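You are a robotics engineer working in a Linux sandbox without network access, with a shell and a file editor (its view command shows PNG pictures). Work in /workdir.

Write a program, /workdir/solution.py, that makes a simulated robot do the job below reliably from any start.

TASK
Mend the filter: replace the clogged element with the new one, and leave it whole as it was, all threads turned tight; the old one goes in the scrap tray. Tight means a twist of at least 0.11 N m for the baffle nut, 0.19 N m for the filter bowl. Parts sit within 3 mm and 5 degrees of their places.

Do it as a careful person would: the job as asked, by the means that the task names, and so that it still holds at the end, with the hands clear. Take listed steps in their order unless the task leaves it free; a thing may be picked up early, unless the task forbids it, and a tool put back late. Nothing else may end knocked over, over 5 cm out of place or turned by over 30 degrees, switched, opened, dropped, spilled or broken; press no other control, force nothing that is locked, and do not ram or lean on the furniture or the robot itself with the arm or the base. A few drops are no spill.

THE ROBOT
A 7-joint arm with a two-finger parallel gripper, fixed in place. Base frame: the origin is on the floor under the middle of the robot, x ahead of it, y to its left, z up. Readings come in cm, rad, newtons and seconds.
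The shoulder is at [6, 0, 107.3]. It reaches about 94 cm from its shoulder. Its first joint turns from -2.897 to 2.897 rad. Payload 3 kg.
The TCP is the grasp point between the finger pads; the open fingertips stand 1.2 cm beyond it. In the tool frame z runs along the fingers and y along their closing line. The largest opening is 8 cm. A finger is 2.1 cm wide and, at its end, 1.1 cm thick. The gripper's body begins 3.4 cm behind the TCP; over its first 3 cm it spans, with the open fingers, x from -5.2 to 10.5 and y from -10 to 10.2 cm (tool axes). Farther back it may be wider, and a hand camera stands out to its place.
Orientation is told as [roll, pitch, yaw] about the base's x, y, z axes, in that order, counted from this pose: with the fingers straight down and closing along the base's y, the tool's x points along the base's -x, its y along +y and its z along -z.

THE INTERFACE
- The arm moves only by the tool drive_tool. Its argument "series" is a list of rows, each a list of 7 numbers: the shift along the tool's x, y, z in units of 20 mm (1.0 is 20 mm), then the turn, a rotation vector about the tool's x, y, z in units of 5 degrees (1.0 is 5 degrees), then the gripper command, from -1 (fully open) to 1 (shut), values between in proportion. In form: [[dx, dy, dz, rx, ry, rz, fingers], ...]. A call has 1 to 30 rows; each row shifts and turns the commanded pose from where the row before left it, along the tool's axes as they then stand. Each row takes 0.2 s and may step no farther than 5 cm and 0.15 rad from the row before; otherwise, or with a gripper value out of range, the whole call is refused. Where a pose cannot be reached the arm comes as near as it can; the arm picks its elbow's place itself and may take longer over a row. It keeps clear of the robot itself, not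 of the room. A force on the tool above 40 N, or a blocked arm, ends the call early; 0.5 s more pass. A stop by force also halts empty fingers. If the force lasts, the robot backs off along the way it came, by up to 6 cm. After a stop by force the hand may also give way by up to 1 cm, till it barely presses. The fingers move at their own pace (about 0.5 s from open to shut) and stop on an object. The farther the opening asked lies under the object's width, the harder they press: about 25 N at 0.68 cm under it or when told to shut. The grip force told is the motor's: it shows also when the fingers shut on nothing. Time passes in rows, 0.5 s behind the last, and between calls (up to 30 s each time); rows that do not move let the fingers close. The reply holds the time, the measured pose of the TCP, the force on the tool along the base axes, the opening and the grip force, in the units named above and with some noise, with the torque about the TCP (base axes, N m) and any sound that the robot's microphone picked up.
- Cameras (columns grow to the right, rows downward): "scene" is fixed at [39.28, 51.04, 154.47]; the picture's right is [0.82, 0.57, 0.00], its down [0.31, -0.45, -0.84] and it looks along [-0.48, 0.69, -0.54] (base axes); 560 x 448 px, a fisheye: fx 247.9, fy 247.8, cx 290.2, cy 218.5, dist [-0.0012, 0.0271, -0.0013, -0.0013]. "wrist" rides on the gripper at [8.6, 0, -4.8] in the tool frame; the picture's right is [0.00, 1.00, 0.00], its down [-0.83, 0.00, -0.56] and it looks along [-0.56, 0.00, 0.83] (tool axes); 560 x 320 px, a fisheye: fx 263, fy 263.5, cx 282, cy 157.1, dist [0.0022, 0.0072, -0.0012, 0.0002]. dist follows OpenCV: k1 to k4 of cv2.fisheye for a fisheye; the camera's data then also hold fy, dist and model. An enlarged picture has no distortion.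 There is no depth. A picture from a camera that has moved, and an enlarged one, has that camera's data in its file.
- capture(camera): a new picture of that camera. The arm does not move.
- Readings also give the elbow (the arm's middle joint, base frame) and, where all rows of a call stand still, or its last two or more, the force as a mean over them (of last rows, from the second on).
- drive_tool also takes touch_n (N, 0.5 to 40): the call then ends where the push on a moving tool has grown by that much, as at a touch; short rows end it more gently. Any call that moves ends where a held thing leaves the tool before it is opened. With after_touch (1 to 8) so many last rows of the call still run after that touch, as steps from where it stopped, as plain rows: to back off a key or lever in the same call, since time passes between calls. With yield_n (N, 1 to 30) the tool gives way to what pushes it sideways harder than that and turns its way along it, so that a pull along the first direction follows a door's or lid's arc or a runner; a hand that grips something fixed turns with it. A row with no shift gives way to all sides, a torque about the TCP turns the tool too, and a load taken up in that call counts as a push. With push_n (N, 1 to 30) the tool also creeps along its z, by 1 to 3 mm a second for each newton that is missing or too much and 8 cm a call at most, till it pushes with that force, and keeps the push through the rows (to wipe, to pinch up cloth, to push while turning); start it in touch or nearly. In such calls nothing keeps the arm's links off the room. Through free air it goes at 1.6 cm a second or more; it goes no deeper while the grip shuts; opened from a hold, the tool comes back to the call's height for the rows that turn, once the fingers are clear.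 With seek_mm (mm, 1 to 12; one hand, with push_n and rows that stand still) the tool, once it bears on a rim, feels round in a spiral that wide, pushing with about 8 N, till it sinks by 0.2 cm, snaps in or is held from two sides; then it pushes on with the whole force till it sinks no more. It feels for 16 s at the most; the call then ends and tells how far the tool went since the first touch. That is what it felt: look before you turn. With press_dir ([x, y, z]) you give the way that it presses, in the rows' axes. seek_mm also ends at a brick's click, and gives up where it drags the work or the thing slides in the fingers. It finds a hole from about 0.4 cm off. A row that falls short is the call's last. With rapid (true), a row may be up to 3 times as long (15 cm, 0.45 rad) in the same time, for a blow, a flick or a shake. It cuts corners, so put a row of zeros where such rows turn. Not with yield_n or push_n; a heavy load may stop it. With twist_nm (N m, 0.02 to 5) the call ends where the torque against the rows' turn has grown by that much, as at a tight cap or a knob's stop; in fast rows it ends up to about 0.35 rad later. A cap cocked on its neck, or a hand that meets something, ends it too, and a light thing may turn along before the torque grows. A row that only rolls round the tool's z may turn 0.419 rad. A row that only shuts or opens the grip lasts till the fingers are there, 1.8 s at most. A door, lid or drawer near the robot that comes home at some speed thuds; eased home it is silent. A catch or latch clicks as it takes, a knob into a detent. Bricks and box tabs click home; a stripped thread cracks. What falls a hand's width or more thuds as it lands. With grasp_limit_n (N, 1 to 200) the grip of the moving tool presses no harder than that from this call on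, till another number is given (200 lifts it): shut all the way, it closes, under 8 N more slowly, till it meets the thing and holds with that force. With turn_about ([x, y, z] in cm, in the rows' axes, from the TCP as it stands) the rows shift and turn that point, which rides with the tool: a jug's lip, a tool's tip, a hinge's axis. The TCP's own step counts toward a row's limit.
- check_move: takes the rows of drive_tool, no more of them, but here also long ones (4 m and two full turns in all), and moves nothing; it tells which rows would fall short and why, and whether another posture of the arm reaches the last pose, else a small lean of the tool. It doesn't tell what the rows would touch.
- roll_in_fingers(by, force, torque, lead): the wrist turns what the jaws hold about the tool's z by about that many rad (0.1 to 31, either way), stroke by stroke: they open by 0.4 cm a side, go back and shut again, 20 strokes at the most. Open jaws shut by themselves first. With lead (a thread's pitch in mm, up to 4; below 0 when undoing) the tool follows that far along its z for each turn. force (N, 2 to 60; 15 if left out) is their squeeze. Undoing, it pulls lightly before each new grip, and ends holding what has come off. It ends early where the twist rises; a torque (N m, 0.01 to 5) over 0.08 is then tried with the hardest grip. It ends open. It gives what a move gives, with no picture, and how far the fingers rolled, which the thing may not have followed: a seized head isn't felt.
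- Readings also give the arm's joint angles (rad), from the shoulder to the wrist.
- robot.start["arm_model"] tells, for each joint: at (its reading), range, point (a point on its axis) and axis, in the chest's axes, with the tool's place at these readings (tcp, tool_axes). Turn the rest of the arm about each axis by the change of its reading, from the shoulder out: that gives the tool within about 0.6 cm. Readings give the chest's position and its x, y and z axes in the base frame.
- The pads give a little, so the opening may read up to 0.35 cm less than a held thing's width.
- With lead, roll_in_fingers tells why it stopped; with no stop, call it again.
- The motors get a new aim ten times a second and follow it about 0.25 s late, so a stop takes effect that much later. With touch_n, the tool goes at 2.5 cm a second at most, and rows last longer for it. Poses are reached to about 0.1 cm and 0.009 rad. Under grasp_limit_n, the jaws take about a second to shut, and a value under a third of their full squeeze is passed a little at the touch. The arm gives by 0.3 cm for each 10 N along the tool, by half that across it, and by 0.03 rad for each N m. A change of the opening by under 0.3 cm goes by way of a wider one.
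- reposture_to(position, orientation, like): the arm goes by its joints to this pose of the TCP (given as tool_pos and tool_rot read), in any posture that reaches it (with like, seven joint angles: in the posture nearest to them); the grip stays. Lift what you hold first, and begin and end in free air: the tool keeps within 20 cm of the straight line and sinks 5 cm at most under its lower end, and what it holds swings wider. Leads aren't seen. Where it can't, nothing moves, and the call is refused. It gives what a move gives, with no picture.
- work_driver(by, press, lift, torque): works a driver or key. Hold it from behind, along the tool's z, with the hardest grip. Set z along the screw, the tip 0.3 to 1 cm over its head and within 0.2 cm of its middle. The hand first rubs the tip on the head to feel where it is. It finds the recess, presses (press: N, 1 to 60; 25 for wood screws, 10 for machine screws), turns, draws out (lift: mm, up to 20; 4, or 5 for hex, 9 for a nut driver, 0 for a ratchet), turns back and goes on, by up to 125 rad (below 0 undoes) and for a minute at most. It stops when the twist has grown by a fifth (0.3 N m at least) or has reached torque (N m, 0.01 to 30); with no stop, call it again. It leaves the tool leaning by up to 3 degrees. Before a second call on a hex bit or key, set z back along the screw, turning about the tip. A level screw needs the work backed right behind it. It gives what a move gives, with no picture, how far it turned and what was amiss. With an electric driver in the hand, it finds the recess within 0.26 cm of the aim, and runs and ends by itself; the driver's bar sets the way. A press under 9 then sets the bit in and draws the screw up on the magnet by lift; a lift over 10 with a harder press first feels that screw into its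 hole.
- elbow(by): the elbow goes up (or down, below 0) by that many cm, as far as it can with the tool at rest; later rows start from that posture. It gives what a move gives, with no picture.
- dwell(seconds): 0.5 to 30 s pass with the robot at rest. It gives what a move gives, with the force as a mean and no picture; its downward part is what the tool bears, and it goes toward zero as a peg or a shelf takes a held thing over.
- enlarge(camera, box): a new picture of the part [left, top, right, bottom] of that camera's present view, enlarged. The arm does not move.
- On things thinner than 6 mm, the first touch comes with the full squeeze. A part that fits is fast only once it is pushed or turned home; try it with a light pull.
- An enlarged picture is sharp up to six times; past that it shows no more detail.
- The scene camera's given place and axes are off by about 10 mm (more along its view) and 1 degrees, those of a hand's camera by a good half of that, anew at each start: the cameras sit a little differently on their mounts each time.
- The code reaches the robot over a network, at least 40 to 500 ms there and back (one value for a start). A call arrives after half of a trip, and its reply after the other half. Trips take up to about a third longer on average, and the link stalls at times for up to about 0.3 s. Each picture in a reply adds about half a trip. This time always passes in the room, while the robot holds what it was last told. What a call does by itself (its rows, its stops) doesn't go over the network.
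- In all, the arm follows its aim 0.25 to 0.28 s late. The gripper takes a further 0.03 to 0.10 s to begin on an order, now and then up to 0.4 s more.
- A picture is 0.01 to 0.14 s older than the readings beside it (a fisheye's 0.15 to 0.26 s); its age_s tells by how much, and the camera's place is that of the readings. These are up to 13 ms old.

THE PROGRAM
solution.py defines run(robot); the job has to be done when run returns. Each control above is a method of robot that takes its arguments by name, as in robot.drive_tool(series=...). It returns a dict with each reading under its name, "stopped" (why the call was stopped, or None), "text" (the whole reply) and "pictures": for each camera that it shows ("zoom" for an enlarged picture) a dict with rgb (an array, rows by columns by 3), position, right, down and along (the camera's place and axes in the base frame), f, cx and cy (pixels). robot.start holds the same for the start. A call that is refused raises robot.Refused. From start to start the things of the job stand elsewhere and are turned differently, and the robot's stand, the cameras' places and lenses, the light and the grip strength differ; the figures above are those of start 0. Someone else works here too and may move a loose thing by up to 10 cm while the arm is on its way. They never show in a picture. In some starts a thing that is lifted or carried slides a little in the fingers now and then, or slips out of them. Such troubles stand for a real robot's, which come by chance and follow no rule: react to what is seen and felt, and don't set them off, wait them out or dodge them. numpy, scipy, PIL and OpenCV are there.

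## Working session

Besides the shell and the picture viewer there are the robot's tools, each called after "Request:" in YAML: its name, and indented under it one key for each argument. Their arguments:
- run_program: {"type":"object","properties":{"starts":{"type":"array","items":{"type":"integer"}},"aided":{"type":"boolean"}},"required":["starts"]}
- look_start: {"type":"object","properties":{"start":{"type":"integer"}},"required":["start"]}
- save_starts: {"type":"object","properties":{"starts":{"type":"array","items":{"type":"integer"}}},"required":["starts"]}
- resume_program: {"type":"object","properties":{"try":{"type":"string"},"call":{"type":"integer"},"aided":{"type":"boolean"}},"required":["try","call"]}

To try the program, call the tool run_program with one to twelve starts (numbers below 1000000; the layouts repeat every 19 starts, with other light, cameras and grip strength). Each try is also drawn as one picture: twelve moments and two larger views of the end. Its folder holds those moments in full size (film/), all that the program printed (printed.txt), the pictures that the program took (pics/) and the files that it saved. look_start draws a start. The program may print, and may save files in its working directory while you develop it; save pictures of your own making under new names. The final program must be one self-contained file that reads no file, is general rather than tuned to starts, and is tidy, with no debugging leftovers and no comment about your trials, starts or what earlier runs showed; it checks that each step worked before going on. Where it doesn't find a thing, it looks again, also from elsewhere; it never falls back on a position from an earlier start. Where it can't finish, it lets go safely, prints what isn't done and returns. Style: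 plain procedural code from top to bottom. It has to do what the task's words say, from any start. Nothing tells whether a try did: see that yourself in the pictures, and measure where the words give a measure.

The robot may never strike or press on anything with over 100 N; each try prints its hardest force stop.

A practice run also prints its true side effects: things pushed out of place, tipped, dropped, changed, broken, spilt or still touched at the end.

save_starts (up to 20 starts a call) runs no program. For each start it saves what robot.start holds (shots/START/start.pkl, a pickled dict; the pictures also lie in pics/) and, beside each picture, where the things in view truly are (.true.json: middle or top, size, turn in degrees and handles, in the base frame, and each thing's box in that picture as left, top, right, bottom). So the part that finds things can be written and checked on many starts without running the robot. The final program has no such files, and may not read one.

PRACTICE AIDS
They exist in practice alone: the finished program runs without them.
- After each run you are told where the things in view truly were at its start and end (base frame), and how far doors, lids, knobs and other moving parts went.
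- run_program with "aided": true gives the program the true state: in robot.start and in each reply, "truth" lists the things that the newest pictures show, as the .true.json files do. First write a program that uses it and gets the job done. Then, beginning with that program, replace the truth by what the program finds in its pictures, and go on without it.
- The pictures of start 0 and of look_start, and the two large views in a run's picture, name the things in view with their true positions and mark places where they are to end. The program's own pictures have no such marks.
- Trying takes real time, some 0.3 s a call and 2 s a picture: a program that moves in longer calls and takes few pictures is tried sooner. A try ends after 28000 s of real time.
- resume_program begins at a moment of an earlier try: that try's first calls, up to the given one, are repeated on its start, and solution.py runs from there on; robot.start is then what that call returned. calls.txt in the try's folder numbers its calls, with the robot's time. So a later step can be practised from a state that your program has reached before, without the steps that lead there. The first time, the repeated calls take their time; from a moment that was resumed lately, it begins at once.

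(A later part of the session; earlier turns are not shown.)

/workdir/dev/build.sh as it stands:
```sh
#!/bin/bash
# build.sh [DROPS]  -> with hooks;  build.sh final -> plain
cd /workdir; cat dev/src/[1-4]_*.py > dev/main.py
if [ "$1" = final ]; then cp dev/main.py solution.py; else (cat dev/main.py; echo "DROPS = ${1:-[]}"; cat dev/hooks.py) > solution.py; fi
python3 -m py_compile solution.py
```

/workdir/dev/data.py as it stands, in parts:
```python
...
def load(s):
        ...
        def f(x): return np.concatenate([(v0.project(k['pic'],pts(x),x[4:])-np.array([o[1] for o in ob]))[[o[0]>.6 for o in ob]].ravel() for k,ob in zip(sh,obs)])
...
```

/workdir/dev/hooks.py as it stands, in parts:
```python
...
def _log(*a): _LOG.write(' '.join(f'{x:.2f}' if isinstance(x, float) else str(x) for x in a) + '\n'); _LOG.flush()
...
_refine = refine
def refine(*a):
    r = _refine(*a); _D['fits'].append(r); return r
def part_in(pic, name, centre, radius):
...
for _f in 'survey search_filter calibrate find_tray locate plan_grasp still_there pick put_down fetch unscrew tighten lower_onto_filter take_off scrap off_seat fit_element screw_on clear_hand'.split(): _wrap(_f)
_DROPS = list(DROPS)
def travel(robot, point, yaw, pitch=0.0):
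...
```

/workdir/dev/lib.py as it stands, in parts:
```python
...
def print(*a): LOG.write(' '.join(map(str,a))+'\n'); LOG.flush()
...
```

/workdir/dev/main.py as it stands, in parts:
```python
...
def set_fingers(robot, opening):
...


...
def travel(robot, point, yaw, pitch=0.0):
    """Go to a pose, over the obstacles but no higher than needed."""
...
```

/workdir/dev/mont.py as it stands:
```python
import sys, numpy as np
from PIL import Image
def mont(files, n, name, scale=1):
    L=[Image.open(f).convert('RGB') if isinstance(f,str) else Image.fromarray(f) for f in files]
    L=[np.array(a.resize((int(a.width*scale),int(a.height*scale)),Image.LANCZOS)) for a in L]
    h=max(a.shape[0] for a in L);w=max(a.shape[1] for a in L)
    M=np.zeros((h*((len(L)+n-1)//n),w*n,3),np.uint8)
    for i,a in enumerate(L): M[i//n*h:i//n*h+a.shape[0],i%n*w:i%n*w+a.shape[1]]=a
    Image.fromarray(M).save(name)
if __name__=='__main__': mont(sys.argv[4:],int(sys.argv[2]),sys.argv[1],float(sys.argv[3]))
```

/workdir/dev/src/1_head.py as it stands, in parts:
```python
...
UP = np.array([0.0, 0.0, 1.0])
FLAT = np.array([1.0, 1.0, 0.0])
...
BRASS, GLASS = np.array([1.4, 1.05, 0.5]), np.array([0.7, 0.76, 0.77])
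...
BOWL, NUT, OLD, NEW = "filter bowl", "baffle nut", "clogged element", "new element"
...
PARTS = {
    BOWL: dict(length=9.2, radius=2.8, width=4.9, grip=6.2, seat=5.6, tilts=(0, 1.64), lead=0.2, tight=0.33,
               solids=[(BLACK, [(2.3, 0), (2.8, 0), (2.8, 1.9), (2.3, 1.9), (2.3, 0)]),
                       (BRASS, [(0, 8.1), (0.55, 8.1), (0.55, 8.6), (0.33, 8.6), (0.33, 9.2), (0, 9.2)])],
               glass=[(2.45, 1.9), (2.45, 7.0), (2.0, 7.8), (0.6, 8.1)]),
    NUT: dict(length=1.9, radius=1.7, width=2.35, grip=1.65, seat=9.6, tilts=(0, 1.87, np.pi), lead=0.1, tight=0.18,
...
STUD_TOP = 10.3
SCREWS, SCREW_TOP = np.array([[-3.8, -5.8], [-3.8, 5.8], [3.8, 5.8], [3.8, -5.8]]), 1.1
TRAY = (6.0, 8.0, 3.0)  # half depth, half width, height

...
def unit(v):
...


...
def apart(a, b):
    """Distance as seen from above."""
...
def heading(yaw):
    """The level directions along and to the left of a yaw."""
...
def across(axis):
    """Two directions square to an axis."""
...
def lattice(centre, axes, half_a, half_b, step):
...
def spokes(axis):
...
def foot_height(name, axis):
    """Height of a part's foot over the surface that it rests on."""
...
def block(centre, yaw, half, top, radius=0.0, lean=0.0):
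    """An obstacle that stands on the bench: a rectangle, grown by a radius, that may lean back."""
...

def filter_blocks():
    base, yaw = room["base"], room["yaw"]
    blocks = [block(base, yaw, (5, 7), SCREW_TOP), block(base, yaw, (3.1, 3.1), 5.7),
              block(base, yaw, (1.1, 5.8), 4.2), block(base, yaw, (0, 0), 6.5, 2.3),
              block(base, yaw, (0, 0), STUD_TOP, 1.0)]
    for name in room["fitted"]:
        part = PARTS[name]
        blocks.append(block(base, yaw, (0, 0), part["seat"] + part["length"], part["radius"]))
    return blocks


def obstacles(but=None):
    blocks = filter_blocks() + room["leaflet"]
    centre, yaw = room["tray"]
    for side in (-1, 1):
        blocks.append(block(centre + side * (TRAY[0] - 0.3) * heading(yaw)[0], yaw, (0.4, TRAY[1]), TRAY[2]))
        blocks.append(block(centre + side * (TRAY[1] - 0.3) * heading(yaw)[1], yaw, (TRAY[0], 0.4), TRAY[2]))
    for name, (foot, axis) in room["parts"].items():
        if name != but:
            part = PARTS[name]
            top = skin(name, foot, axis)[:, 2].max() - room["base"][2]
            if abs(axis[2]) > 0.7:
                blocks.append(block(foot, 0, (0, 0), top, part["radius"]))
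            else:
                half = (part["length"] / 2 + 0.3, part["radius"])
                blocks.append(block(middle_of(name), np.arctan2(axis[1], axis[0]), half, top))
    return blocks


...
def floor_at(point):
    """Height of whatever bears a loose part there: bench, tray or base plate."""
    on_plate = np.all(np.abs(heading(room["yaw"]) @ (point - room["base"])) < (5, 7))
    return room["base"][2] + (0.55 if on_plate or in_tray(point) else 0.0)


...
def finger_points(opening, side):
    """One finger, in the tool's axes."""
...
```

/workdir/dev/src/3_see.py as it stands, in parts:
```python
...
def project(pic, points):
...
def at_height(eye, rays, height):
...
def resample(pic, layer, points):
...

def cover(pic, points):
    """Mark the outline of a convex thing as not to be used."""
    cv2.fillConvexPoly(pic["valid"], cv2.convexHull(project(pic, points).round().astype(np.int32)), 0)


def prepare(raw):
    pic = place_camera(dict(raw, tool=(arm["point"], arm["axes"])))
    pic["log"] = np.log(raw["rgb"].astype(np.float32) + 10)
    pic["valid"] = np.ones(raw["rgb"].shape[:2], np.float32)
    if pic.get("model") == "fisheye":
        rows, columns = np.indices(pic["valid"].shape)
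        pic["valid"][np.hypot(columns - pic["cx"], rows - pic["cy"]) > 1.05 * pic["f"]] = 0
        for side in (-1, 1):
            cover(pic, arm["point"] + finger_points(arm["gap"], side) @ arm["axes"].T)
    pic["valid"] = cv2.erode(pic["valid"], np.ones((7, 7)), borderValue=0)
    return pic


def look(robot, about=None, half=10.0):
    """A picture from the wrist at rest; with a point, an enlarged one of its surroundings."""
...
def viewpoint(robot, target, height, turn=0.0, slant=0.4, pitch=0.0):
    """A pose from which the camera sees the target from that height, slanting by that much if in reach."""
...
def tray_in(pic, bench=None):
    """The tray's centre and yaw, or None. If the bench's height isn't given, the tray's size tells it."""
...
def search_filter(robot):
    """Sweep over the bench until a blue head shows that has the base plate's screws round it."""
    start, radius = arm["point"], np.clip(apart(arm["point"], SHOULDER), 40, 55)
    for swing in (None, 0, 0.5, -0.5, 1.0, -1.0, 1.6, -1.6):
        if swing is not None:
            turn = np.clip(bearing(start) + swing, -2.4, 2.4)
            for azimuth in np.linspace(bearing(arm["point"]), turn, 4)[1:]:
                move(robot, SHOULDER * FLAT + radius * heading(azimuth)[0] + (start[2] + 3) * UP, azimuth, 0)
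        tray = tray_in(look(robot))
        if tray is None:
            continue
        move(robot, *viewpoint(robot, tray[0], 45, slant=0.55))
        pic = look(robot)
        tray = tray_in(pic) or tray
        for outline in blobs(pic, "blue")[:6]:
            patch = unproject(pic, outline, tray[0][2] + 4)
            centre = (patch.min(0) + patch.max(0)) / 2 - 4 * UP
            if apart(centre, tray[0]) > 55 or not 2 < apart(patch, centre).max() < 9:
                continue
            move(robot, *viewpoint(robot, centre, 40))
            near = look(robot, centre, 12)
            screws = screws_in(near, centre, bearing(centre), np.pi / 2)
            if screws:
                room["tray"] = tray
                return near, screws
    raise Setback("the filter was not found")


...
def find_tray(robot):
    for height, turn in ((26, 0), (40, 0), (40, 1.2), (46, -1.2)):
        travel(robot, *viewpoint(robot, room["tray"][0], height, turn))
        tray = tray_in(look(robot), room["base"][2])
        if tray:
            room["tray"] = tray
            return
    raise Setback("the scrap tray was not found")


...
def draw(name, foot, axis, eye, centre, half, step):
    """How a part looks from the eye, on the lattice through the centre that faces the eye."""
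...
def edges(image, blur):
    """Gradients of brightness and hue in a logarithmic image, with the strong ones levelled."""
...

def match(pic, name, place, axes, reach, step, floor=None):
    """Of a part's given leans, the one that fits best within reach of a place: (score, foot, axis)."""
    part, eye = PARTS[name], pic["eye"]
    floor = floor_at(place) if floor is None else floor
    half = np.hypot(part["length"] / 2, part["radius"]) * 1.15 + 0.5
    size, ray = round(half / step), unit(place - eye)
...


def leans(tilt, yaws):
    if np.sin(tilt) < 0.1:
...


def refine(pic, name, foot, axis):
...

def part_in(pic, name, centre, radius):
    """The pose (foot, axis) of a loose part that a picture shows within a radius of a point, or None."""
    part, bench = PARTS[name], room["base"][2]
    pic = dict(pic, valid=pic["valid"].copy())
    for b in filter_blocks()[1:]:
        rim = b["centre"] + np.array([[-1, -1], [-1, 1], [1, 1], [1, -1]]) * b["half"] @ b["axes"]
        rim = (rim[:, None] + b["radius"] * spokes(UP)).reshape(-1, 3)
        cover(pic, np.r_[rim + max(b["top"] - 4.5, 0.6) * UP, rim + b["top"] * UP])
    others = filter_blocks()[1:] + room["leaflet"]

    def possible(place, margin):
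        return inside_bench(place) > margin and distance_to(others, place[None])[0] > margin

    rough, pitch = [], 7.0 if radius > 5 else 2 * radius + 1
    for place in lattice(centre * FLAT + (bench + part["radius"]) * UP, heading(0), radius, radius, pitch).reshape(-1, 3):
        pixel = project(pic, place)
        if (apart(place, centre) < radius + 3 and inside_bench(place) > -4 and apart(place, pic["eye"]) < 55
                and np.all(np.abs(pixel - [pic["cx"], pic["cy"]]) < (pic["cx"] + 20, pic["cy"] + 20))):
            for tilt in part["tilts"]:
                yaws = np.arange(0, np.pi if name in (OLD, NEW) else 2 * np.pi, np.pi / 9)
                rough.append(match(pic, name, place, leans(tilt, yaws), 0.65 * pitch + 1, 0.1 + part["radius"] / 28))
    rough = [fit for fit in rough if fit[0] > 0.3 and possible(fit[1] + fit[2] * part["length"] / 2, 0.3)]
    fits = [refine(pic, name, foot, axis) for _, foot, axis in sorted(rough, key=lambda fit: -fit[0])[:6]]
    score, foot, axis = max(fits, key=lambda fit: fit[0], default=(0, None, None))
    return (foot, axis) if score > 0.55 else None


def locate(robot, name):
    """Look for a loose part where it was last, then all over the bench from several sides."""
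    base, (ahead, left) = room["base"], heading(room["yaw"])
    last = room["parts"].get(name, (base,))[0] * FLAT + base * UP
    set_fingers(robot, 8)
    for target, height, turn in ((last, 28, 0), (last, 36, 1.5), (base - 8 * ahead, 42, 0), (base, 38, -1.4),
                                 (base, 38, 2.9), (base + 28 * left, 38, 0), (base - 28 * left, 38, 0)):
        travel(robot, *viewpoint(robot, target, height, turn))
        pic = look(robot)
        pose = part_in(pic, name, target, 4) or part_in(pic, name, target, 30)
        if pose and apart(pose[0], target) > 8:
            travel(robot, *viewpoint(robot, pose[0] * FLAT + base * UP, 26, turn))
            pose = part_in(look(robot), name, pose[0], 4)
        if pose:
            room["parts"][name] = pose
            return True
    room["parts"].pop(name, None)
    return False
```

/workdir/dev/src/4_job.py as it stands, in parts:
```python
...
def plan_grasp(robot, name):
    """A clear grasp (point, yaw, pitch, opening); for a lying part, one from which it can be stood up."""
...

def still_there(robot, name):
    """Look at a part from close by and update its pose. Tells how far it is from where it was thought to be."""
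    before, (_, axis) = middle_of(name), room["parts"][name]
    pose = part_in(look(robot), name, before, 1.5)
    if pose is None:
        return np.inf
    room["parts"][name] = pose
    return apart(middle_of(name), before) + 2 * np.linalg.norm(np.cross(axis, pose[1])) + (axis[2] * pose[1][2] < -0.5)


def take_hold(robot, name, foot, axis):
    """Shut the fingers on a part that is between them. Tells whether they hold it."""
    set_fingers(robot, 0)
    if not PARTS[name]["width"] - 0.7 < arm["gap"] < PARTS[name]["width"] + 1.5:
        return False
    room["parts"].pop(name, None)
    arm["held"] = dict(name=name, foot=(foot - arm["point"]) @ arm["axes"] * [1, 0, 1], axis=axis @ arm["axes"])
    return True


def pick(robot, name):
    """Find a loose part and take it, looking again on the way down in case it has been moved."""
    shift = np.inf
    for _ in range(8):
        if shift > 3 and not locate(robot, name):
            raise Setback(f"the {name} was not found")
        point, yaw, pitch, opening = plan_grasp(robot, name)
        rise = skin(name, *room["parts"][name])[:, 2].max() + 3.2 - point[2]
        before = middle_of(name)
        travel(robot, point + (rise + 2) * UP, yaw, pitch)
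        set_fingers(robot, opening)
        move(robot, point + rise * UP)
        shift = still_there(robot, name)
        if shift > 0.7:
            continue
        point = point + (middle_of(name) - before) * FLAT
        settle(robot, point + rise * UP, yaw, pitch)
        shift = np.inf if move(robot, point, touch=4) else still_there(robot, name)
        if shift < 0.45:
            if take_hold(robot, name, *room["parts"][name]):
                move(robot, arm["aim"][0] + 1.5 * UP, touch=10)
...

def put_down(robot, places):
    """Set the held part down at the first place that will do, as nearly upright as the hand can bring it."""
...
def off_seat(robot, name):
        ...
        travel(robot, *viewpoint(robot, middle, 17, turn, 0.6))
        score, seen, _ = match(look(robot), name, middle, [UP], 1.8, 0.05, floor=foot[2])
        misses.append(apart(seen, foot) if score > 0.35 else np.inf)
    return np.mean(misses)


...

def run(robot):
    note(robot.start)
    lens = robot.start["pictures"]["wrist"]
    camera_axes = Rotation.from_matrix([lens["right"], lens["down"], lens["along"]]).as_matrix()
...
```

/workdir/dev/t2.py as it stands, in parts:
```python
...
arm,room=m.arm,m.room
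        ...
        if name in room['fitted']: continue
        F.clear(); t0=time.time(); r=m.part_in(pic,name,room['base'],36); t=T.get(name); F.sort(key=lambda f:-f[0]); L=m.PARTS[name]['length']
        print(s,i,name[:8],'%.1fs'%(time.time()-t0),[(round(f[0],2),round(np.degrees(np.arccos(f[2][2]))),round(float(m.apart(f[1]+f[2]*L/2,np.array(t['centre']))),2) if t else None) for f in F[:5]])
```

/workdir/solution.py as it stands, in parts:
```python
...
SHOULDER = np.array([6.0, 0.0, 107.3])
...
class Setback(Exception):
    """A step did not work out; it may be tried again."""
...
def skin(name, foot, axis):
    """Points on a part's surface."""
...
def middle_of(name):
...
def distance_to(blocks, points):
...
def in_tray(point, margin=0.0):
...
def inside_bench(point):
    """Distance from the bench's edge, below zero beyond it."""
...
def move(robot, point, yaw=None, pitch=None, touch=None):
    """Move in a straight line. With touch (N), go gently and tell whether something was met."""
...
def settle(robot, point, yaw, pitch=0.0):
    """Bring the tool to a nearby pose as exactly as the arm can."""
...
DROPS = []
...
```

```bash
cd /workdir; python3 - <<'E'
import re
p='dev/src/1_head.py'; s=open(p).read()
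a=s.index('def filter_blocks'); b=s.index('    for name, (foot, axis) in room["parts"].items():')
s=s[:a]+'''def walls(centre, yaw, half, top, thick):
    """The four sides of a rectangle."""
    ahead, left = heading(yaw) * (np.array(half) - thick / 2)[:, None]
    return ([block(centre + side * ahead, yaw, (thick / 2, half[1]), top) for side in (-1, 1)]
            + [block(centre + side * left, yaw, (half[0], thick / 2), top) for side in (-1, 1)])


def filter_blocks():
    """The filter's head, ports, neck and stud, and the parts that are on it."""
    base, yaw = room["base"], room["yaw"]
    blocks = [block(base, yaw, (3.1, 3.1), 5.7), block(base, yaw, (1.1, 5.8), 4.2),
              block(base, yaw, (0, 0), 6.5, 2.3), block(base, yaw, (0, 0), STUD_TOP, 0.8)]
    for name in room["fitted"]:
        part = PARTS[name]
        blocks.append(block(base, yaw, (0, 0), part["seat"] + part["length"], part["radius"]))
    return blocks


def obstacles(but=None):
    base, yaw = room["base"], room["yaw"]
    blocks = filter_blocks() + room["leaflet"] + walls(*room["tray"], np.add(TRAY[:2], 0.15), TRAY[2], 0.9)
    blocks += walls(base, yaw, PLATE[:2], PLATE[2], 0.2)
    blocks += [block(base + screw, 0, (0, 0), SCREW_TOP, 0.5) for screw in SCREWS @ heading(yaw)]
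'''+s[b:]
s=s.replace('TRAY = (6.0, 8.0, 3.0)  # half depth, half width, height','PLATE, TRAY = (5.0, 7.0, 0.6), (6.0, 8.0, 3.0)  # half depth, half width, height')
s=s.replace('(point - room["base"])) < (5, 7))','(point - room["base"])) < PLATE[:2])')
open(p,'w').write(s)

p='dev/src/3_see.py'; s=open(p).read()
a=s.index('def cover'); b=s.index('def prepare')
s=s[:a]+s[b:]
s=s.replace('''            cover(pic, arm["point"] + finger_points(arm["gap"], side) @ arm["axes"].T)
''','''            finger = project(pic, arm["point"] + finger_points(arm["gap"], side) @ arm["axes"].T)
            cv2.fillConvexPoly(pic["valid"], cv2.convexHull(finger.round().astype(np.int32)), 0)
''')
a=s.index('def match'); b=s.index('def leans')
s=s[:a]+'''def coloured_like(pic, name):
    """The pixels that could belong to a part's main body."""
    shade = cv2.GaussianBlur(pic["log"], (0, 0), 1) - arm["grey"]
    colour = np.log(PARTS[name]["solids"][0][0] + 0.08)
    light = shade.mean(2) - np.median(shade.mean(2)[pic["valid"] > 0])
    hue = np.linalg.norm(shade - shade.mean(2, keepdims=True) - (colour - colour.mean()), axis=2)
    return ((hue < 0.24) & (light > -0.9 if colour.mean() > 0 else light < -0.15)).astype(np.float32)


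def without_known_things(pic, name):
    """The picture with only the open bench left to be used."""
    corners = np.c_[room["bench"][:, 0], np.full(len(room["bench"]), room["base"][2])]
    edge = np.linspace(corners, np.roll(corners, -1, 0), 20, axis=1).reshape(-1, 3)
    mask = np.zeros_like(pic["valid"])
    cv2.fillPoly(mask, [project(pic, edge - unit(edge - room["base"])).astype(np.int32)], 1)
    turn = spokes(UP)[:, :2]
    square = turn / np.abs(turn).max(1, keepdims=True)
    for b in obstacles(but=name):
        rim = b["centre"] + (square * b["half"] + turn * b["radius"]) @ b["axes"]
        for height in np.linspace(0, b["top"], int(4 * b["top"]) + 2):
            cv2.fillPoly(mask, [project(pic, rim + height * (UP + b["lean"] * b["axes"][0])).round().astype(np.int32)], 0)
    return dict(pic, valid=pic["valid"] * cv2.erode(mask, np.ones((5, 5))))


def match(pic, name, place, axes, reach, step, floor=None):
    """Of a part's given leans, the one that fits best within reach of a place: (score, foot, axis)."""
    part, eye = PARTS[name], pic["eye"]
    floor = floor_at(place) if floor is None else floor
    half = np.hypot(part["length"] / 2, part["radius"]) * 1.15 + 0.5
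    size, ray = round(half / step), unit(place - eye)
    points = lattice(place, across(ray), half + reach, half + reach, step)
    valid = cv2.erode(resample(pic, "valid", points), np.ones((3, 3)))
    seen = edges(resample(pic, "log", points), 1.3) * valid[..., None]
    unlike = (1 - resample(pic, "like", points)) * valid
    energy, best = (seen ** 2).sum(2), (0.0, place, UP)
    if ((energy > 0.2) * (1 - unlike)).sum() * step < 2.5:
        return best
    blur = np.hypot(1.3, np.linalg.norm(place - eye) / pic["f"] / step)
    for axis in axes:
        to_foot = -axis * part["length"] / 2
        level = floor + foot_height(name, axis) - to_foot[2]
        image = draw(name, at_height(eye, ray, level) + to_foot, axis, eye, place, half, step)
        model = edges(np.log(image + 0.08), blur)
        weight, outline = (model ** 2).sum(2), (image != 1).any(2)
        body = (outline & (np.abs(image - GLASS).max(2) > 0.01)).astype(np.float32)
        shown = np.maximum(cv2.matchTemplate(valid, weight, cv2.TM_CCORR), 0.7 * weight.sum())
        found = cv2.matchTemplate(energy, cv2.dilate(outline.astype(np.float32), np.ones((7, 7))), cv2.TM_CCORR)
        scores = cv2.matchTemplate(seen, model, cv2.TM_CCORR) / np.sqrt(shown * np.clip(found, 0.6 * shown, 1.3 * shown))
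        scores *= np.minimum(1, 1.25 - cv2.matchTemplate(unlike, body, cv2.TM_CCORR) / body.sum())
        _, score, _, (column, row) = cv2.minMaxLoc(scores)
        if score > best[0]:
            best = score, at_height(eye, unit(points[row + size, column + size] - eye), level) + to_foot, axis
    return best


'''+s[b:]
a=s.index('def part_in'); b=s.index('def locate')
s=s[:a]+'''def part_in(pic, name, centre, radius):
    """The pose (foot, axis) of a loose part that a picture shows within a radius of a point, or None."""
    part, rough, tile = PARTS[name], [], min(7.0, 2 * radius + 1)
    pic = dict(pic, like=coloured_like(pic, name))
    yaws = np.arange(0, np.pi if name in (OLD, NEW) else 2 * np.pi, np.pi / 9)
    centre = centre * FLAT + (room["base"][2] + part["radius"]) * UP
    for place in lattice(centre, heading(0), radius, radius, tile).reshape(-1, 3):
        in_view = np.all(np.abs(project(pic, place) - [pic["cx"], pic["cy"]]) < (pic["cx"] + 20, pic["cy"] + 20))
        if in_view and apart(place, centre) < radius + 3 and apart(place, pic["eye"]) < 50:
            rough += [match(pic, name, place, leans(tilt, yaws), 0.6 * tile + 1, 0.1 + part["radius"] / 28)
                      for tilt in part["tilts"]]
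    fits = [refine(pic, name, foot, axis) for score, foot, axis in sorted(rough, key=lambda fit: -fit[0])[:6]
            if score > 0.3]
    score, foot, axis = max(fits, key=lambda fit: fit[0], default=(0, None, None))
    return (foot, axis) if score > 0.55 else None


def open_view(robot, name, target, height, turn):
    travel(robot, *viewpoint(robot, target * FLAT + room["base"] * UP, height, turn, slant=0.3))
    pic = look(robot)
    room["tray"] = tray_in(pic, room["base"][2]) or room["tray"]
    return without_known_things(pic, name)


'''+s[b:]
a=s.index('def locate')
s=s[:a]+'''def locate(robot, name):
    """Look for a loose part where it was last, then all over the bench from several sides."""
    base, (ahead, left) = room["base"], heading(room["yaw"])
    last = room["parts"].get(name, (base,))[0]
    set_fingers(robot, 8)
    for target, height, turn in ((last, 28, 0), (last, 36, 1.5), (base - 14 * ahead, 42, 0), (base, 38, -1.4),
                                 (base + 8 * ahead, 38, 2.9), (base + 28 * left - 12 * ahead, 38, 0),
                                 (base - 28 * left - 12 * ahead, 38, 0)):
        pose = part_in(open_view(robot, name, target, height, turn), name, target, 35)
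        if pose and (apart(pose[0], target) > 10 or height > 30):
            pose = part_in(open_view(robot, name, pose[0], 26, turn), name, pose[0], 3)
        if pose:
            room["parts"][name] = pose
            return True
    room["parts"].pop(name, None)
    return False


'''
open(p,'w').write(s)
p='dev/src/4_job.py'; s=open(p).read()
s=s.replace('''        score, seen, _ = match(look(robot), name, middle, [UP], 1.8, 0.05, floor=foot[2])
''','''        pic = look(robot)
        score, seen, _ = match(dict(pic, like=coloured_like(pic, name)), name, middle, [UP], 1.8, 0.05, floor=foot[2])
''')
open(p,'w').write(s)
p='dev/t2.py'; s=open(p).read()
s=s.replace("r=m.part_in(pic,name,room['base'],36)","room['parts']={n:(np.array([*T[n]['centre'][:2],74]),m.UP) for n in T if n in m.PARTS and n not in room['fitted']}; r=m.part_in(m.without_known_things(pic,name),name,room['base'],36)")
s=s.replace("for f in F[:5]])","for f in (F[:1]+[f for f in F if m.apart(f[1],F[0][1])>2][:1])])").replace("print(s,i,name[:8]","print(end=' | ' if name!=m.BOWL else '\\n'); print(s,i,name[:5]").replace("[:1])])","[:1])],end='')")
open(p,'w').write(s)
E
bash dev/build.sh; python3 dev/t2.py
```

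```text
(array([61.52, 37.43, 74.  ]), np.float64(0.7866037764229271)) [61.5, 37.5, 74.5] [62.69 85.15 74.  ] [0.58 0.82 0.  ]
[-22.98 -59.75] [51.27 59.4 ]
 | 9 0 new e 3.7s [(0.88, 0, 0.23), (0.33, 90, 0.71)]
9 12 filte 9.2s [(0.12, 94, 15.71)] | 9 12 baffl 4.5s [(0.0, 0, 16.49)] | 9 12 clogg 2.2s [(0.3, 90, 0.46), (0.28, 0, 0.55)] | 9 12 new e 4.6s [(0.84, 0, 0.12), (0.0, 0, 6.83)]
9 13 filte 7.6s [(0.12, 94, 35.13), (0.09, 94, 31.39)] | 9 13 baffl 2.8s [(0.32, 107, 16.96)] | 9 13 clogg 0.7s [(0.0, 0, 42.4)] | 9 13 new e 3.9s [(0.52, 90, 4.49), (0.3, 90, 4.36)]
9 14 filte 8.6s [(0.75, 0, 0.23), (0.4, 94, 3.47)] | 9 14 baffl 3.3s [(0.8, 0, 0.09)] | 9 14 clogg 1.5s [(0.33, 90, 0.41), (0.27, 0, 5.88)]
9 15 filte 4.3s [(0.09, 94, 41.76), (0.08, 94, 39.36)] | 9 15 baffl 2.1s [(0.8, 0, 0.03)] | 9 15 clogg 0.5s []
9 16 filte 6.8s [(0.44, 0, 0.28), (0.34, 94, 3.5)] | 9 16 baffl 3.0s [(0.8, 0, 0.05)] | 9 16 clogg 0.8s []
9 17 filte 4.8s [(0.11, 94, 45.55), (0.1, 94, 45.17)] | 9 17 baffl 2.1s [(0.82, 0, 0.03)] | 9 17 clogg 0.6s []
9 19 filte 12.1s [(0.56, 0, 0.04), (0.3, 94, 2.17)] | 9 19 clogg 2.3s [(0.76, 0, 0.12)]
9 20 filte 11.6s [(0.61, 0, 0.11), (0.21, 94, 2.13)] | 9 20 clogg 1.4s [](array([54.56, 37.39, 74.  ]), np.float64(0.7868634346292099)) [54.4, 37.5, 74.5] [55.68 85.41 74.  ] [0.77 0.63 0.  ]
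[-22.98 -60.1 ] [53.03 59.4 ]
 | 7 0 new e 4.8s [(0.86, 0, 0.2), (0.3, 90, 0.28)]
7 12 filte 6.5s [] | 7 12 baffl 3.3s [(0.19, 107, 43.58), (0.0, 0, 26.91)] | 7 12 clogg 0.7s [] | 7 12 new e 4.3s [(0.9, 0, 0.03), (0.31, 90, 38.66)]
7 13 filte 7.2s [(0.0, 0, 42.57), (0.0, 0, 41.07)] | 7 13 baffl 3.5s [(0.0, 0, 26.73)] | 7 13 clogg 0.6s [] | 7 13 new e 3.8s [(0.85, 0, 0.08), (0.27, 90, 38.41)]
7 14 filte 5.7s [(0.0, 0, 41.15)] | 7 14 baffl 2.8s [(0.0, 0, 27.46)] | 7 14 clogg 0.7s [] | 7 14 new e 4.0s [(0.89, 0, 0.09), (0.26, 90, 38.29)]
7 15 filte 8.7s [(0.11, 94, 42.94), (0.1, 94, 41.18)] | 7 15 baffl 3.9s [(0.28, 107, 27.22)] | 7 15 clogg 0.7s [] | 7 15 new e 3.9s [(0.86, 0, 0.26), (0.27, 90, 37.62)]
7 16 filte 6.6s [(0.0, 0, 41.12)] | 7 16 baffl 3.0s [(0.0, 0, 27.39)] | 7 16 clogg 0.7s [] | 7 16 new e 3.8s [(0.89, 0, 0.07), (0.26, 90, 38.16)]
7 17 filte 6.8s [(0.0, 0, 42.46), (0.0, 0, 41.47)] | 7 17 baffl 3.5s [(0.0, 0, 27.84)] | 7 17 clogg 0.9s [] | 7 17 new e 4.4s [(0.85, 0, 0.1), (0.25, 90, 38.3)]
7 18 filte 6.2s [(0.0, 0, 42.82), (0.0, 0, 41.42)] | 7 18 baffl 2.9s [(0.0, 0, 27.68)] | 7 18 clogg 0.6s [] | 7 18 new e 3.3s [(0.88, 0, 0.11), (0.28, 90, 38.53)]
7 19 filte 6.8s [(0.12, 94, 48.34), (0.11, 94, 42.36)] | 7 19 baffl 3.2s [(0.27, 107, 27.25)] | 7 19 clogg 0.6s [] | 7 19 new e 3.5s [(0.84, 0, 0.05), (0.26, 90, 37.95)]
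```

Request:
run_program:
  starts: [1,7,2,11]
  aided: true

```text
start 1: the program ran to its end; ended at 1641 s after 988 calls; force stops 0; side effects: none; picture: runs/014_start1/film.png
truly, at the start (base frame, cm): new element middle [82.6, 12.9, 76.0], turned -36.0 degrees; baffle nut middle [69.0, 10.0, 84.5], turned -90.0 degrees; filter bowl middle [69.0, 10.0, 84.2], turned -90.0 degrees; clogged element middle [69.0, 10.0, 81.6], turned -90.0 degrees; scrap tray top [70.0, -17.0, 74.5], turned -90.0 degrees; scrap tray middle [70.0, -17.0, 75.5], turned -90.0 degrees
truly, at the end (base frame, cm): new element middle [82.6, 12.9, 76.0], turned -36.0 degrees; baffle nut middle [56.9, 10.0, 74.9], turned -71.0 degrees; filter bowl middle [65.0, 26.0, 78.6], turned -20.0 degrees; clogged element middle [70.0, -17.0, 76.5], turned -108.0 degrees; scrap tray top [70.0, -17.0, 74.5], turned -90.0 degrees; scrap tray middle [70.0, -17.0, 75.5], turned -90.0 degrees; leaflet middle [99.3, 15.8, 87.3], turned -89.0 degrees
baffle nut: the baffle nut slipped out of the fingers
new element: the new element could not be grasped
new element: the new element could not be grasped
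new element: the new element could not be grasped
new element: the new element could not be grasped
new element: the new element could not be grasped
Not done: put the new element in; screw the baffle nut tight; screw the bowl tight

start 7: the program ran to its end; ended at 1123 s after 933 calls; force stops 0; side effects: none; picture: runs/014_start7/film.png
truly, at the start (base frame, cm): new element middle [26.3, 81.5, 76.0], turned -25.0 degrees; baffle nut middle [34.6, 55.9, 84.5], turned -45.0 degrees; filter bowl middle [34.6, 55.9, 84.2], turned -45.0 degrees; clogged element middle [34.6, 55.9, 81.6], turned -45.0 degrees; scrap tray top [54.4, 37.5, 74.5], turned -45.0 degrees
truly, at the end (base frame, cm): new element middle [26.3, 81.5, 76.0], turned -25.0 degrees; baffle nut middle [26.0, 47.6, 74.9], turned -85.0 degrees; filter bowl middle [20.4, 64.3, 78.6], turned 24.0 degrees; clogged element middle [54.4, 37.7, 76.5], turned -53.0 degrees; scrap tray top [54.4, 37.5, 74.5], turned -45.0 degrees; scrap tray middle [54.4, 37.5, 75.5], turned -45.0 degrees
new element: the new element could not be grasped
new element: the new element could not be grasped
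new element: the new element could not be grasped
new element: the new element could not be grasped
new element: the new element could not be grasped
Not done: put the new element in; screw the baffle nut tight; screw the bowl tight

start 2: the program ran to its end; ended at 1529 s after 990 calls; force stops 0; side effects: none; picture: runs/014_start2/film.png
truly, at the start (base frame, cm): new element middle [43.3, 54.8, 76.0], turned 174.0 degrees; baffle nut middle [55.9, 55.9, 84.5], turned -45.0 degrees; filter bowl middle [55.9, 55.9, 84.2], turned -45.0 degrees; clogged element middle [55.9, 55.9, 81.6], turned -45.0 degrees; scrap tray top [75.7, 37.5, 74.5], turned -45.0 degrees
truly, at the end (base frame, cm): new element middle [43.3, 54.8, 76.0], turned 174.0 degrees; baffle nut middle [55.9, 38.9, 74.9], turned 16.0 degrees; filter bowl middle [47.3, 47.4, 78.6], turned 10.0 degrees; clogged element middle [75.7, 37.3, 76.5], turned -48.0 degrees; scrap tray top [75.7, 37.5, 74.5], turned -45.0 degrees; scrap tray middle [75.7, 37.5, 75.5], turned -45.0 degrees; leaflet middle [70.0, 75.2, 87.3], turned -33.0 degrees
new element: the new element could not be grasped
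new element: the new element could not be grasped
new element: the new element could not be grasped
new element: the new element could not be grasped
new element: the new element could not be grasped
Not done: put the new element in; screw the baffle nut tight; screw the bowl tight

start 11: the program ran to its end; ended at 1475 s after 958 calls; force stops 0; side effects: none; picture: runs/014_start11/film.png
truly, at the start (base frame, cm): new element middle [35.8, 47.8, 76.0], turned 178.0 degrees; baffle nut middle [45.3, 52.3, 84.5], turned -45.0 degrees; filter bowl middle [45.3, 52.3, 84.2], turned -45.0 degrees; clogged element middle [45.3, 52.3, 81.6], turned -45.0 degrees; scrap tray top [65.1, 33.9, 74.5], turned -45.0 degrees
truly, at the end (base frame, cm): new element middle [35.8, 47.8, 76.0], turned 178.0 degrees; baffle nut middle [44.0, 36.8, 74.9], turned 12.0 degrees; filter bowl middle [31.1, 60.8, 78.6], turned 24.0 degrees; clogged element middle [65.0, 33.9, 76.5], turned -51.0 degrees; scrap tray top [65.1, 33.9, 74.5], turned -45.0 degrees; scrap tray middle [65.1, 33.9, 75.5], turned -45.0 degrees
new element: the new element could not be grasped
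new element: the new element could not be grasped
new element: the new element could not be grasped
new element: the new element could not be grasped
new element: the new element could not be grasped
Not done: put the new element in; screw the baffle nut tight; screw the bowl tight
```

```bash
cd /workdir; grep -v "^   \." runs/014_start7/log.txt | cut -c1-210 | head -62; for s in 1 2 11; do grep "= room" runs/014_start$s/log.txt | cut -c1-250; grep -A5 "pick new" runs/014_start$s/log.txt >/dev/null; grep "rad 1.50" runs/014_start$s/log.txt | head -3 | cut -c1-200; done
```

```text
> 0.00 survey
>> 0.00 search_filter
>> 9.10 calibrate
  = room [34.65 55.87 74.03] 45.28 true [34.6, 55.9, 84.2] tray (array([54.53, 37.66, 74.03]), np.float64(0.7925658617343148)) leaflet [(array([55.43, 85.67, 74.03]), array([0.77, 0.64, 0.  ]))]
> 38.20 locate new element
 SEE 44.00 pic 11 new element rad 35 cpu 4.85 OK scores [(0.84, 0), (0.83, 0), (0.83, 0), (0.83, 0)] at [26.29 81.31 76.03] yaw 0.00 err [-0.01 -0.19  0.03] true tilt 0 -25.00
 SEE 52.00 pic 12 new element rad 3 cpu 0.33 OK scores [(0.89, 0), (0.46, 90)] at [26.38 81.43 76.03] yaw 0.00 err [ 0.08 -0.07  0.03] true tilt 0 -25.00
> 52.00 take_off filter bowl
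>> 65.30 unscrew filter bowl
>> 133.50 put_down
> 145.40 take_off baffle nut
>> 161.40 unscrew baffle nut
>> 294.50 put_down
> 310.60 take_off clogged element
>> 310.60 find_tray
>> 335.20 put_down
> 348.10 scrap clogged element
>> 348.10 find_tray
>> 350.40 locate clogged element
 SEE 353.60 pic 15 clogged element rad 35 cpu 2.38 OK scores [(0.61, 0), (0.61, 0), (0.6, 0), (0.31, 90)] at [54.35 37.53 76.58] yaw 0.00 err [-0.05 -0.17  0.08] true tilt 0 -53.00
> 353.60 fit_element new element
>> 353.60 fetch new element
>>> 353.60 pick new element
>>>> 353.60 locate new element
 SEE 361.60 pic 16 new element rad 35 cpu 3.21 OK scores [(0.89, 0), (0.88, 0), (0.88, 0), (0.88, 0)] at [26.39 81.41 76.03] yaw 0.00 err [ 0.09 -0.09  0.03] true tilt 0 -25.00
>>>> 361.60 plan_grasp new element
  = plan_grasp (array([26.39, 81.41, 77.13]), np.float64(1.3253538029414873), np.float64(-0.36), np.float64(4.577964488156764))
>>>> 370.40 still_there new element
 SEE 371.20 pic 17 new element rad 1.50 cpu 0.40 OK scores [(0.57, 0), (0.37, 90)] at [26.38 81.34 76.03] yaw 0.00 err [ 0.08 -0.16  0.03] true tilt 0 -25.00
  = still_there 0.06
>>>> 375.90 still_there new element
 SEE 376.70 pic 18 new element rad 1.50 cpu 0.40 NONE scores [(0.37, 90), (0.2, 0)] at [23.43 78.49 75.43] yaw 115.66 err [-2.87 -3.01 -0.57] true tilt 0 -25.00
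  = still_there inf
>>>> 378.30 locate new element
 SEE 383.30 pic 19 new element rad 35 cpu 4.27 OK scores [(0.89, 0), (0.89, 0), (0.88, 0), (0.88, 0)] at [26.36 81.43 76.03] yaw 0.00 err [ 0.06 -0.07  0.03] true tilt 0 -25.00
>>>> 383.30 plan_grasp new element
  = plan_grasp (array([26.36, 81.43, 77.13]), np.float64(1.3258257618427347), np.float64(-0.36), np.float64(4.578129642802014))
>>>> 392.90 still_there new element
 SEE 393.70 pic 20 new element rad 1.50 cpu 0.36 NONE scores [(0.53, 0), (0.34, 90)] at [26.43 81.33 76.03] yaw 0.00 err [ 0.13 -0.17  0.03] true tilt 0 -25.00
  = still_there inf
>>>> 393.70 locate new element
 SEE 399.20 pic 21 new element rad 35 cpu 3.95 OK scores [(0.9, 0), (0.9, 0), (0.9, 0), (0.89, 0)] at [26.34 81.43 76.03] yaw 0.00 err [ 0.04 -0.07  0.03] true tilt 0 -25.00
>>>> 399.20 plan_grasp new element
  = plan_grasp (array([26.34, 81.43, 77.13]), np.float64(1.3260429830570661), np.float64(-0.36), np.float64(4.5782054480257734))
>>>> 408.60 still_there new element
 SEE 409.40 pic 22 new element rad 1.50 cpu 0.32 NONE scores [(0.51, 0), (0.36, 90)] at [26.35 81.3  76.03] yaw 0.00 err [ 0.05 -0.2   0.03] true tilt 0 -25.00
  = still_there inf
>>>> 409.40 locate new element
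 SEE 414.60 pic 23 new element rad 35 cpu 3.75 OK scores [(0.89, 0), (0.89, 0), (0.89, 0), (0.89, 0)] at [26.41 81.38 76.03] yaw 0.00 err [ 0.11 -0.12  0.03] true tilt 0 -25.00
>>>> 414.60 plan_grasp new element
  = plan_grasp (array([26.41, 81.38, 77.13]), np.float64(1.3250397205477942), np.float64(-0.36), np.float64(4.5778542370126045))
>>>> 423.80 still_there new element
 SEE 424.60 pic 24 new element rad 1.50 cpu 0.34 OK scores [(0.56, 0), (0.37, 90)] at [26.35 81.34 76.03] yaw 0.00 err [ 0.05 -0.16  0.03] true tilt 0 -25.00
  = still_there 0.08
>>>> 429.30 still_there new element
 SEE 430.10 pic 25 new element rad 1.50 cpu 0.39 NONE scores [(0.35, 0), (0.34, 90)] at [25.5  73.32 76.03] yaw 0.00 err [-0.8  -8.18  0.03] true tilt 0 -25.00
  = still_there inf
>>>> 431.60 locate new element
 SEE 436.40 pic 26 new element rad 35 cpu 3.60 OK scores [(0.89, 0), (0.89, 0), (0.89, 0), (0.89, 0)] at [26.34 81.42 76.03] yaw 0.00 err [ 0.04 -0.08  0.03] true tilt 0 -25.00
>>>> 436.40 plan_grasp new element
  = plan_grasp (array([26.34, 81.42, 77.13]), np.float64(1.3259498935075742), np.float64(-0.36), np.float64(4.578172977958558))
>>>> 445.50 still_there new element
  = room [69.    9.99 73.93] 0.18 true [69.0, 10.0, 84.2] tray (array([ 70.01, -17.02,  73.93]), np.float64(0.00034479922576380816)) leaflet [(array([99.45, 16.49, 73.93]), array([1.  , 0.01, 0.  ]))]
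 SEE 435.80 pic 18 new element rad 1.50 cpu 0.33 OK scores [(0.77, 0), (0.37, 90)] at [82.54 12.86 75.93] yaw 0.00 err [-0.06 -0.04 -0.07] true tilt 0 -36.00
 SEE 447.00 pic 19 new element rad 1.50 cpu 0.36 NONE scores [(0.39, 90), (0.39, 0)] at [82.51 13.61 75.33] yaw 140.00 err [-0.09  0.71 -0.67] true tilt 0 -36.00
 SEE 465.40 pic 21 new element rad 1.50 cpu 0.34 OK scores [(0.78, 0), (0.37, 90)] at [82.54 12.84 75.93] yaw 0.00 err [-0.06 -0.06 -0.07] true tilt 0 -36.00
  = room [55.87 55.87 73.93] 45.19 true [55.9, 55.9, 84.2] tray (array([75.86, 37.49, 73.93]), np.float64(0.7901778051848407)) leaflet [(array([69.95, 75.65, 73.93]), array([0.54, 0.84, 0.  ]))]
 SEE 361.50 pic 17 new element rad 1.50 cpu 0.32 OK scores [(0.82, 0), (0.39, 90)] at [43.22 54.93 75.93] yaw 0.00 err [-0.08  0.13 -0.07] true tilt 0 174.00
 SEE 367.70 pic 18 new element rad 1.50 cpu 0.42 NONE scores [(0.31, 90), (0.09, 0)] at [38.84 57.19 75.33] yaw 88.54 err [-4.46  2.39 -0.67] true tilt 0 174.00
 SEE 391.00 pic 20 new element rad 1.50 cpu 0.38 OK scores [(0.81, 0), (0.38, 90)] at [43.2  54.9  75.93] yaw 0.00 err [-0.1   0.1  -0.07] true tilt 0 174.00
  = room [45.28 52.33 73.98] 44.97 true [45.3, 52.3, 84.2] tray (array([65.25, 33.85, 73.98]), np.float64(0.7821969771881458)) leaflet [(array([65.39, 79.31, 73.98]), array([0.85, 0.52, 0.  ]))]
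 SEE 387.30 pic 18 new element rad 1.50 cpu 0.32 OK scores [(0.81, 0), (0.5, 90)] at [35.67 47.78 75.98] yaw 0.00 err [-0.13 -0.02 -0.02] true tilt 0 178.00
 SEE 393.20 pic 19 new element rad 1.50 cpu 0.33 NONE scores [(0.37, 90)] at [34.72 48.43 75.38] yaw -5.73 err [-1.08  0.63 -0.62] true tilt 0 178.00
 SEE 412.50 pic 21 new element rad 1.50 cpu 0.38 OK scores [(0.82, 0), (0.51, 90)] at [35.68 47.73 75.98] yaw 0.00 err [-0.12 -0.07 -0.02] true tilt 0 178.00
```

```bash
cd /workdir; cat > dev/sh.py <<'E'
import sys; sys.path.insert(0,'dev')
import pickle, numpy as np, cv2, main as m
from mont import mont
np.set_printoptions(precision=2,suppress=True,linewidth=200)
def shots(run):
    out={}
    with open(f'runs/{run}/shots.pkl','rb') as f:
        while True:
            try: k=pickle.load(f); out[k['n']]=k
            except Exception: return out
def setup(k):
    m.room.clear(); m.room.update(k['room']); p=k['pic']
    m.arm.update(point=p['tool'][0],axes=p['tool'][1],gap=k['gap'],grey=k['grey'],mount=k['mount']); return m.prepare(p)
if __name__=='__main__':
    L=[]
    for a in sys.argv[3:]:
        run,ns=a.split(':'); S=shots(run)
        for n in ns.split(','): L.append((255*(S[int(n)]['pic']['rgb']/255.)**.7).astype(np.uint8))
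    mont(L,int(sys.argv[1]),'pics/r.png',float(sys.argv[2]))
E
python3 dev/sh.py 3 1 014_start7:17,18,20 014_start1:18,19 014_start2:17,18 014_start11:18,19
```

```text
(no output)
```

View /workdir/pics/r.png

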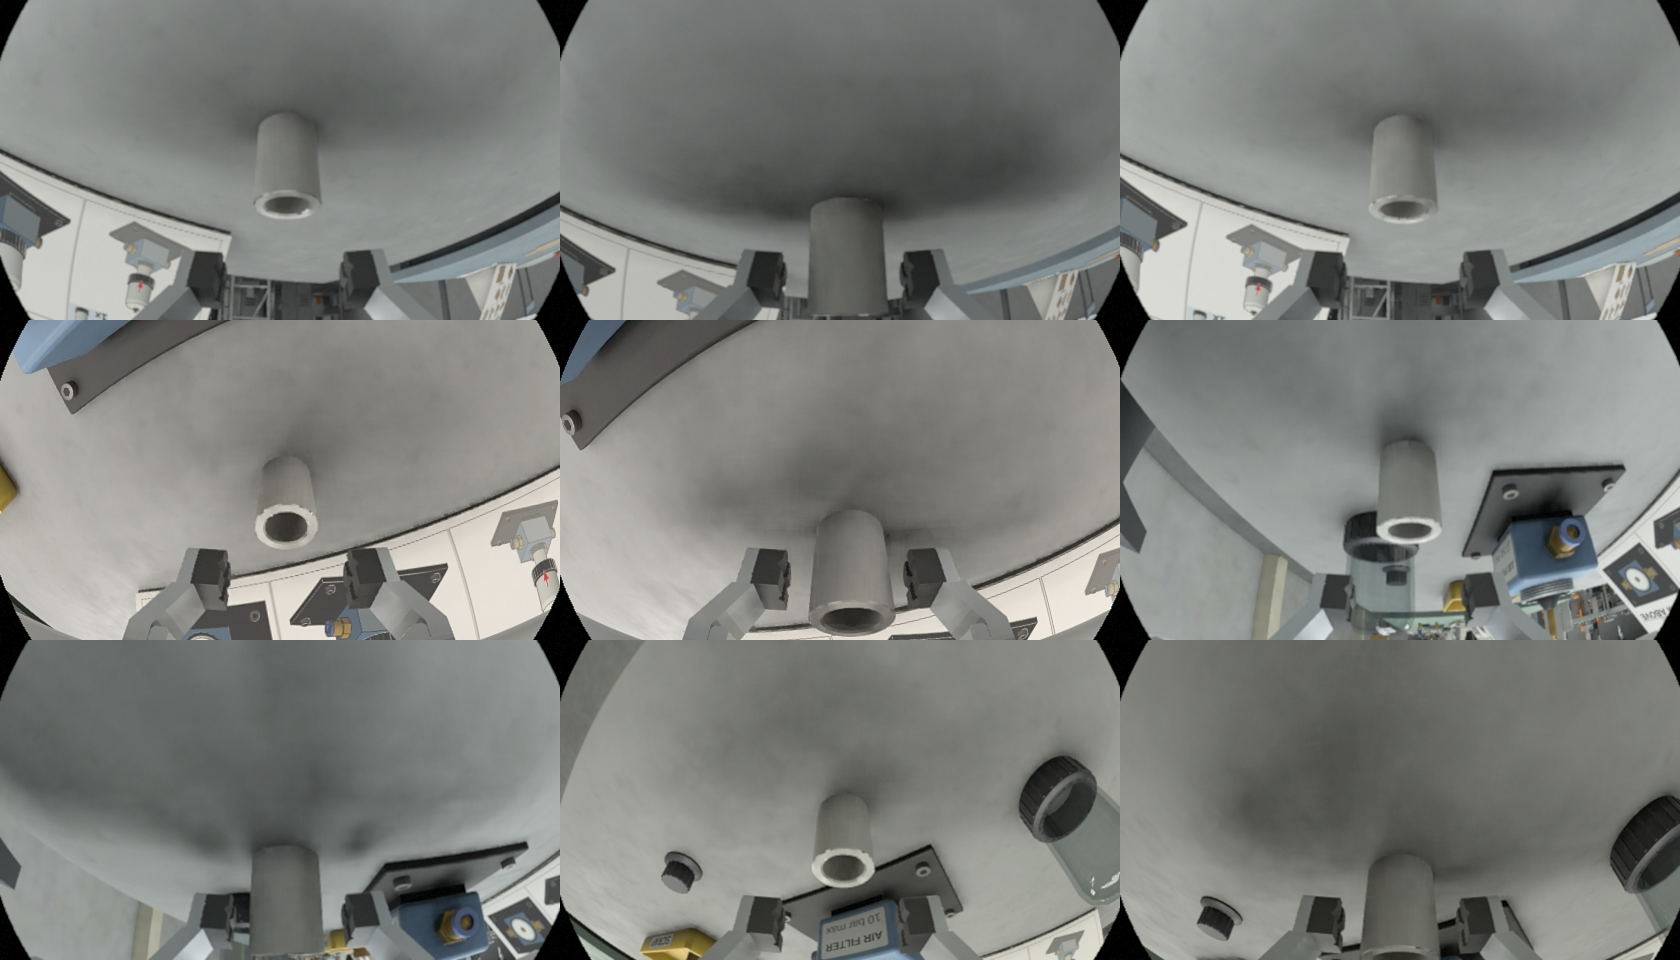

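```bash
cd /workdir; python3 - <<'E'
p='dev/src/4_job.py'; s=open(p).read()
a=s.index('def still_there'); b=s.index('def put_down')
s=s[:a]+'''def still_there(robot, name):
    """Look at a part from close by, and correct its pose if it is seen where it was."""
    score, foot, axis = refine(for_part(look(robot), name), name, *room["parts"][name])
    if score < 0.5 or apart(foot, room["parts"][name][0]) > 0.6 + 0.08 * PARTS[name]["length"]:
        return False
    room["parts"][name] = foot, axis
    return True


def take_hold(robot, name, foot, axis):
    """Shut the fingers on a part that is between them, which centres it. Tells whether they hold it."""
    part = PARTS[name]
    set_fingers(robot, 0)
    if not part["width"] - 0.7 < arm["gap"] < part["width"] + 1.5:
        return False
    middle = (foot + axis * part["length"] / 2 - arm["point"]) @ arm["axes"] * [1, 0, 1]
    axis = axis @ arm["axes"]
    axis = unit(axis * ([1, 0, 1] if abs(axis[1]) < 0.7 else [0, 1, 0]))
    arm["held"] = dict(name=name, foot=middle - axis * part["length"] / 2, axis=axis)
    room["parts"].pop(name, None)
    return True


def pick(robot, name):
    """Find a loose part and take it, looking again from just above it in case it has been moved."""
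    doubted = room["base"]
    for _ in range(6):
        if not locate(robot, name):
            raise Setback(f"the {name} was not found")
        point, yaw, pitch, opening = plan_grasp(robot, name)
        rise = skin(name, *room["parts"][name])[:, 2].max() + 3.2 - point[2] - 8 * min(pitch, 0)
        before = middle_of(name)
        travel(robot, point + (rise + 2) * UP, yaw, pitch)
        set_fingers(robot, opening)
        move(robot, point + rise * UP)
        if not still_there(robot, name) and apart(before, doubted) > 0.5:
            doubted = before
            continue
        point = point + (middle_of(name) - before) * FLAT
        settle(robot, point + rise * UP, yaw, pitch)
        if not move(robot, point, touch=4) and take_hold(robot, name, *room["parts"][name]):
            move(robot, arm["aim"][0] + 1.5 * UP, touch=10)
            return
        set_fingers(robot, opening)
        move(robot, point + rise * UP)
    raise Setback(f"the {name} could not be grasped")


def free_places():
    """Open places on the bench near the filter, the best first."""
    points = lattice(room["base"], heading(room["yaw"]), 30, 30, 2.0).reshape(-1, 3)
    space = np.minimum(distance_to(obstacles(), points), [inside_bench(point) - 3 for point in points])
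    merit = np.minimum(space, 8) - 0.15 * apart(points, room["base"]) - 0.5 * np.maximum(apart(points, SHOULDER) - 70, 0)
    for foot, _ in room["parts"].values():
        merit -= 0.6 * np.maximum(15 - apart(points, foot), 0)
    return [points[i] for i in np.argsort(-merit) if space[i] > 3.5 and not in_tray(points[i])]


'''+s[b:]
s=s.replace('''        pic = look(robot)
        score, seen, _ = match(dict(pic, like=coloured_like(pic, name)), name, middle''','''        score, seen, _ = match(for_part(look(robot), name), name, middle''')
open(p,'w').write(s)
p='dev/src/3_see.py'; s=open(p).read()
s=s.replace('''def coloured_like(pic, name):
    """The pixels that could belong to a part's main body."""''','''def for_part(pic, name):
    """The picture with a layer added: the pixels whose colour could be that of a part's main body."""''')
s=s.replace('''    return ((hue < 0.24) & (light > -0.9 if colour.mean() > 0 else light < -0.15)).astype(np.float32)''','''    return dict(pic, like=np.float32((hue < 0.24) & (light > -0.9 if colour.mean() > 0 else light < -0.15)))''')
s=s.replace("pic = dict(pic, like=coloured_like(pic, name))","pic = for_part(pic, name)")
s=s.replace("open_view(robot, name, pose[0], 26, turn)","open_view(robot, name, pose[0], 24, turn)").replace("(last, 28, 0)","(last, 25, 0)").replace("height, turn, slant=0.3))","height, turn))")
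open(p,'w').write(s)
p='dev/hooks.py'; s=open(p).read()
s=s.replace('''    r = _refine(*a); _D['fits'].append(r); return r''','''    r = _refine(*a); _D['fits'].append(r); t = _D['truth'].get(a[1])
    if _sys._getframe(1).f_code.co_name == 'still_there': _log(' NEAR pic', a[0]['n'], a[1], r[0], *(('err', r[1] + r[2] * PARTS[a[1]]['length'] / 2 - t['centre']) if t else ()))
    return r''')
s=s.replace("_DROPS = list(DROPS)","_DROPS = []").replace("def run(robot):\n","def run(robot):\n    _DROPS.extend(DROPS(robot.start['tool_pos']))\n")
open(p,'w').write(s)
E
sed -i 's/DROPS = ${1:-\[\]}/DROPS = lambda p: ${1:-[]}/' dev/build.sh
bash dev/build.sh "[(BOWL,8,.3),(NUT,9,.5),(OLD,8,.5),(NEW,8,.5)] if p[0]>30 else []"; grep -n "^DROPS" solution.py
```

```text
1138:DROPS = lambda p: [(BOWL,8,.3),(NUT,9,.5),(OLD,8,.5),(NEW,8,.5)] if p[0]>30 else []
```

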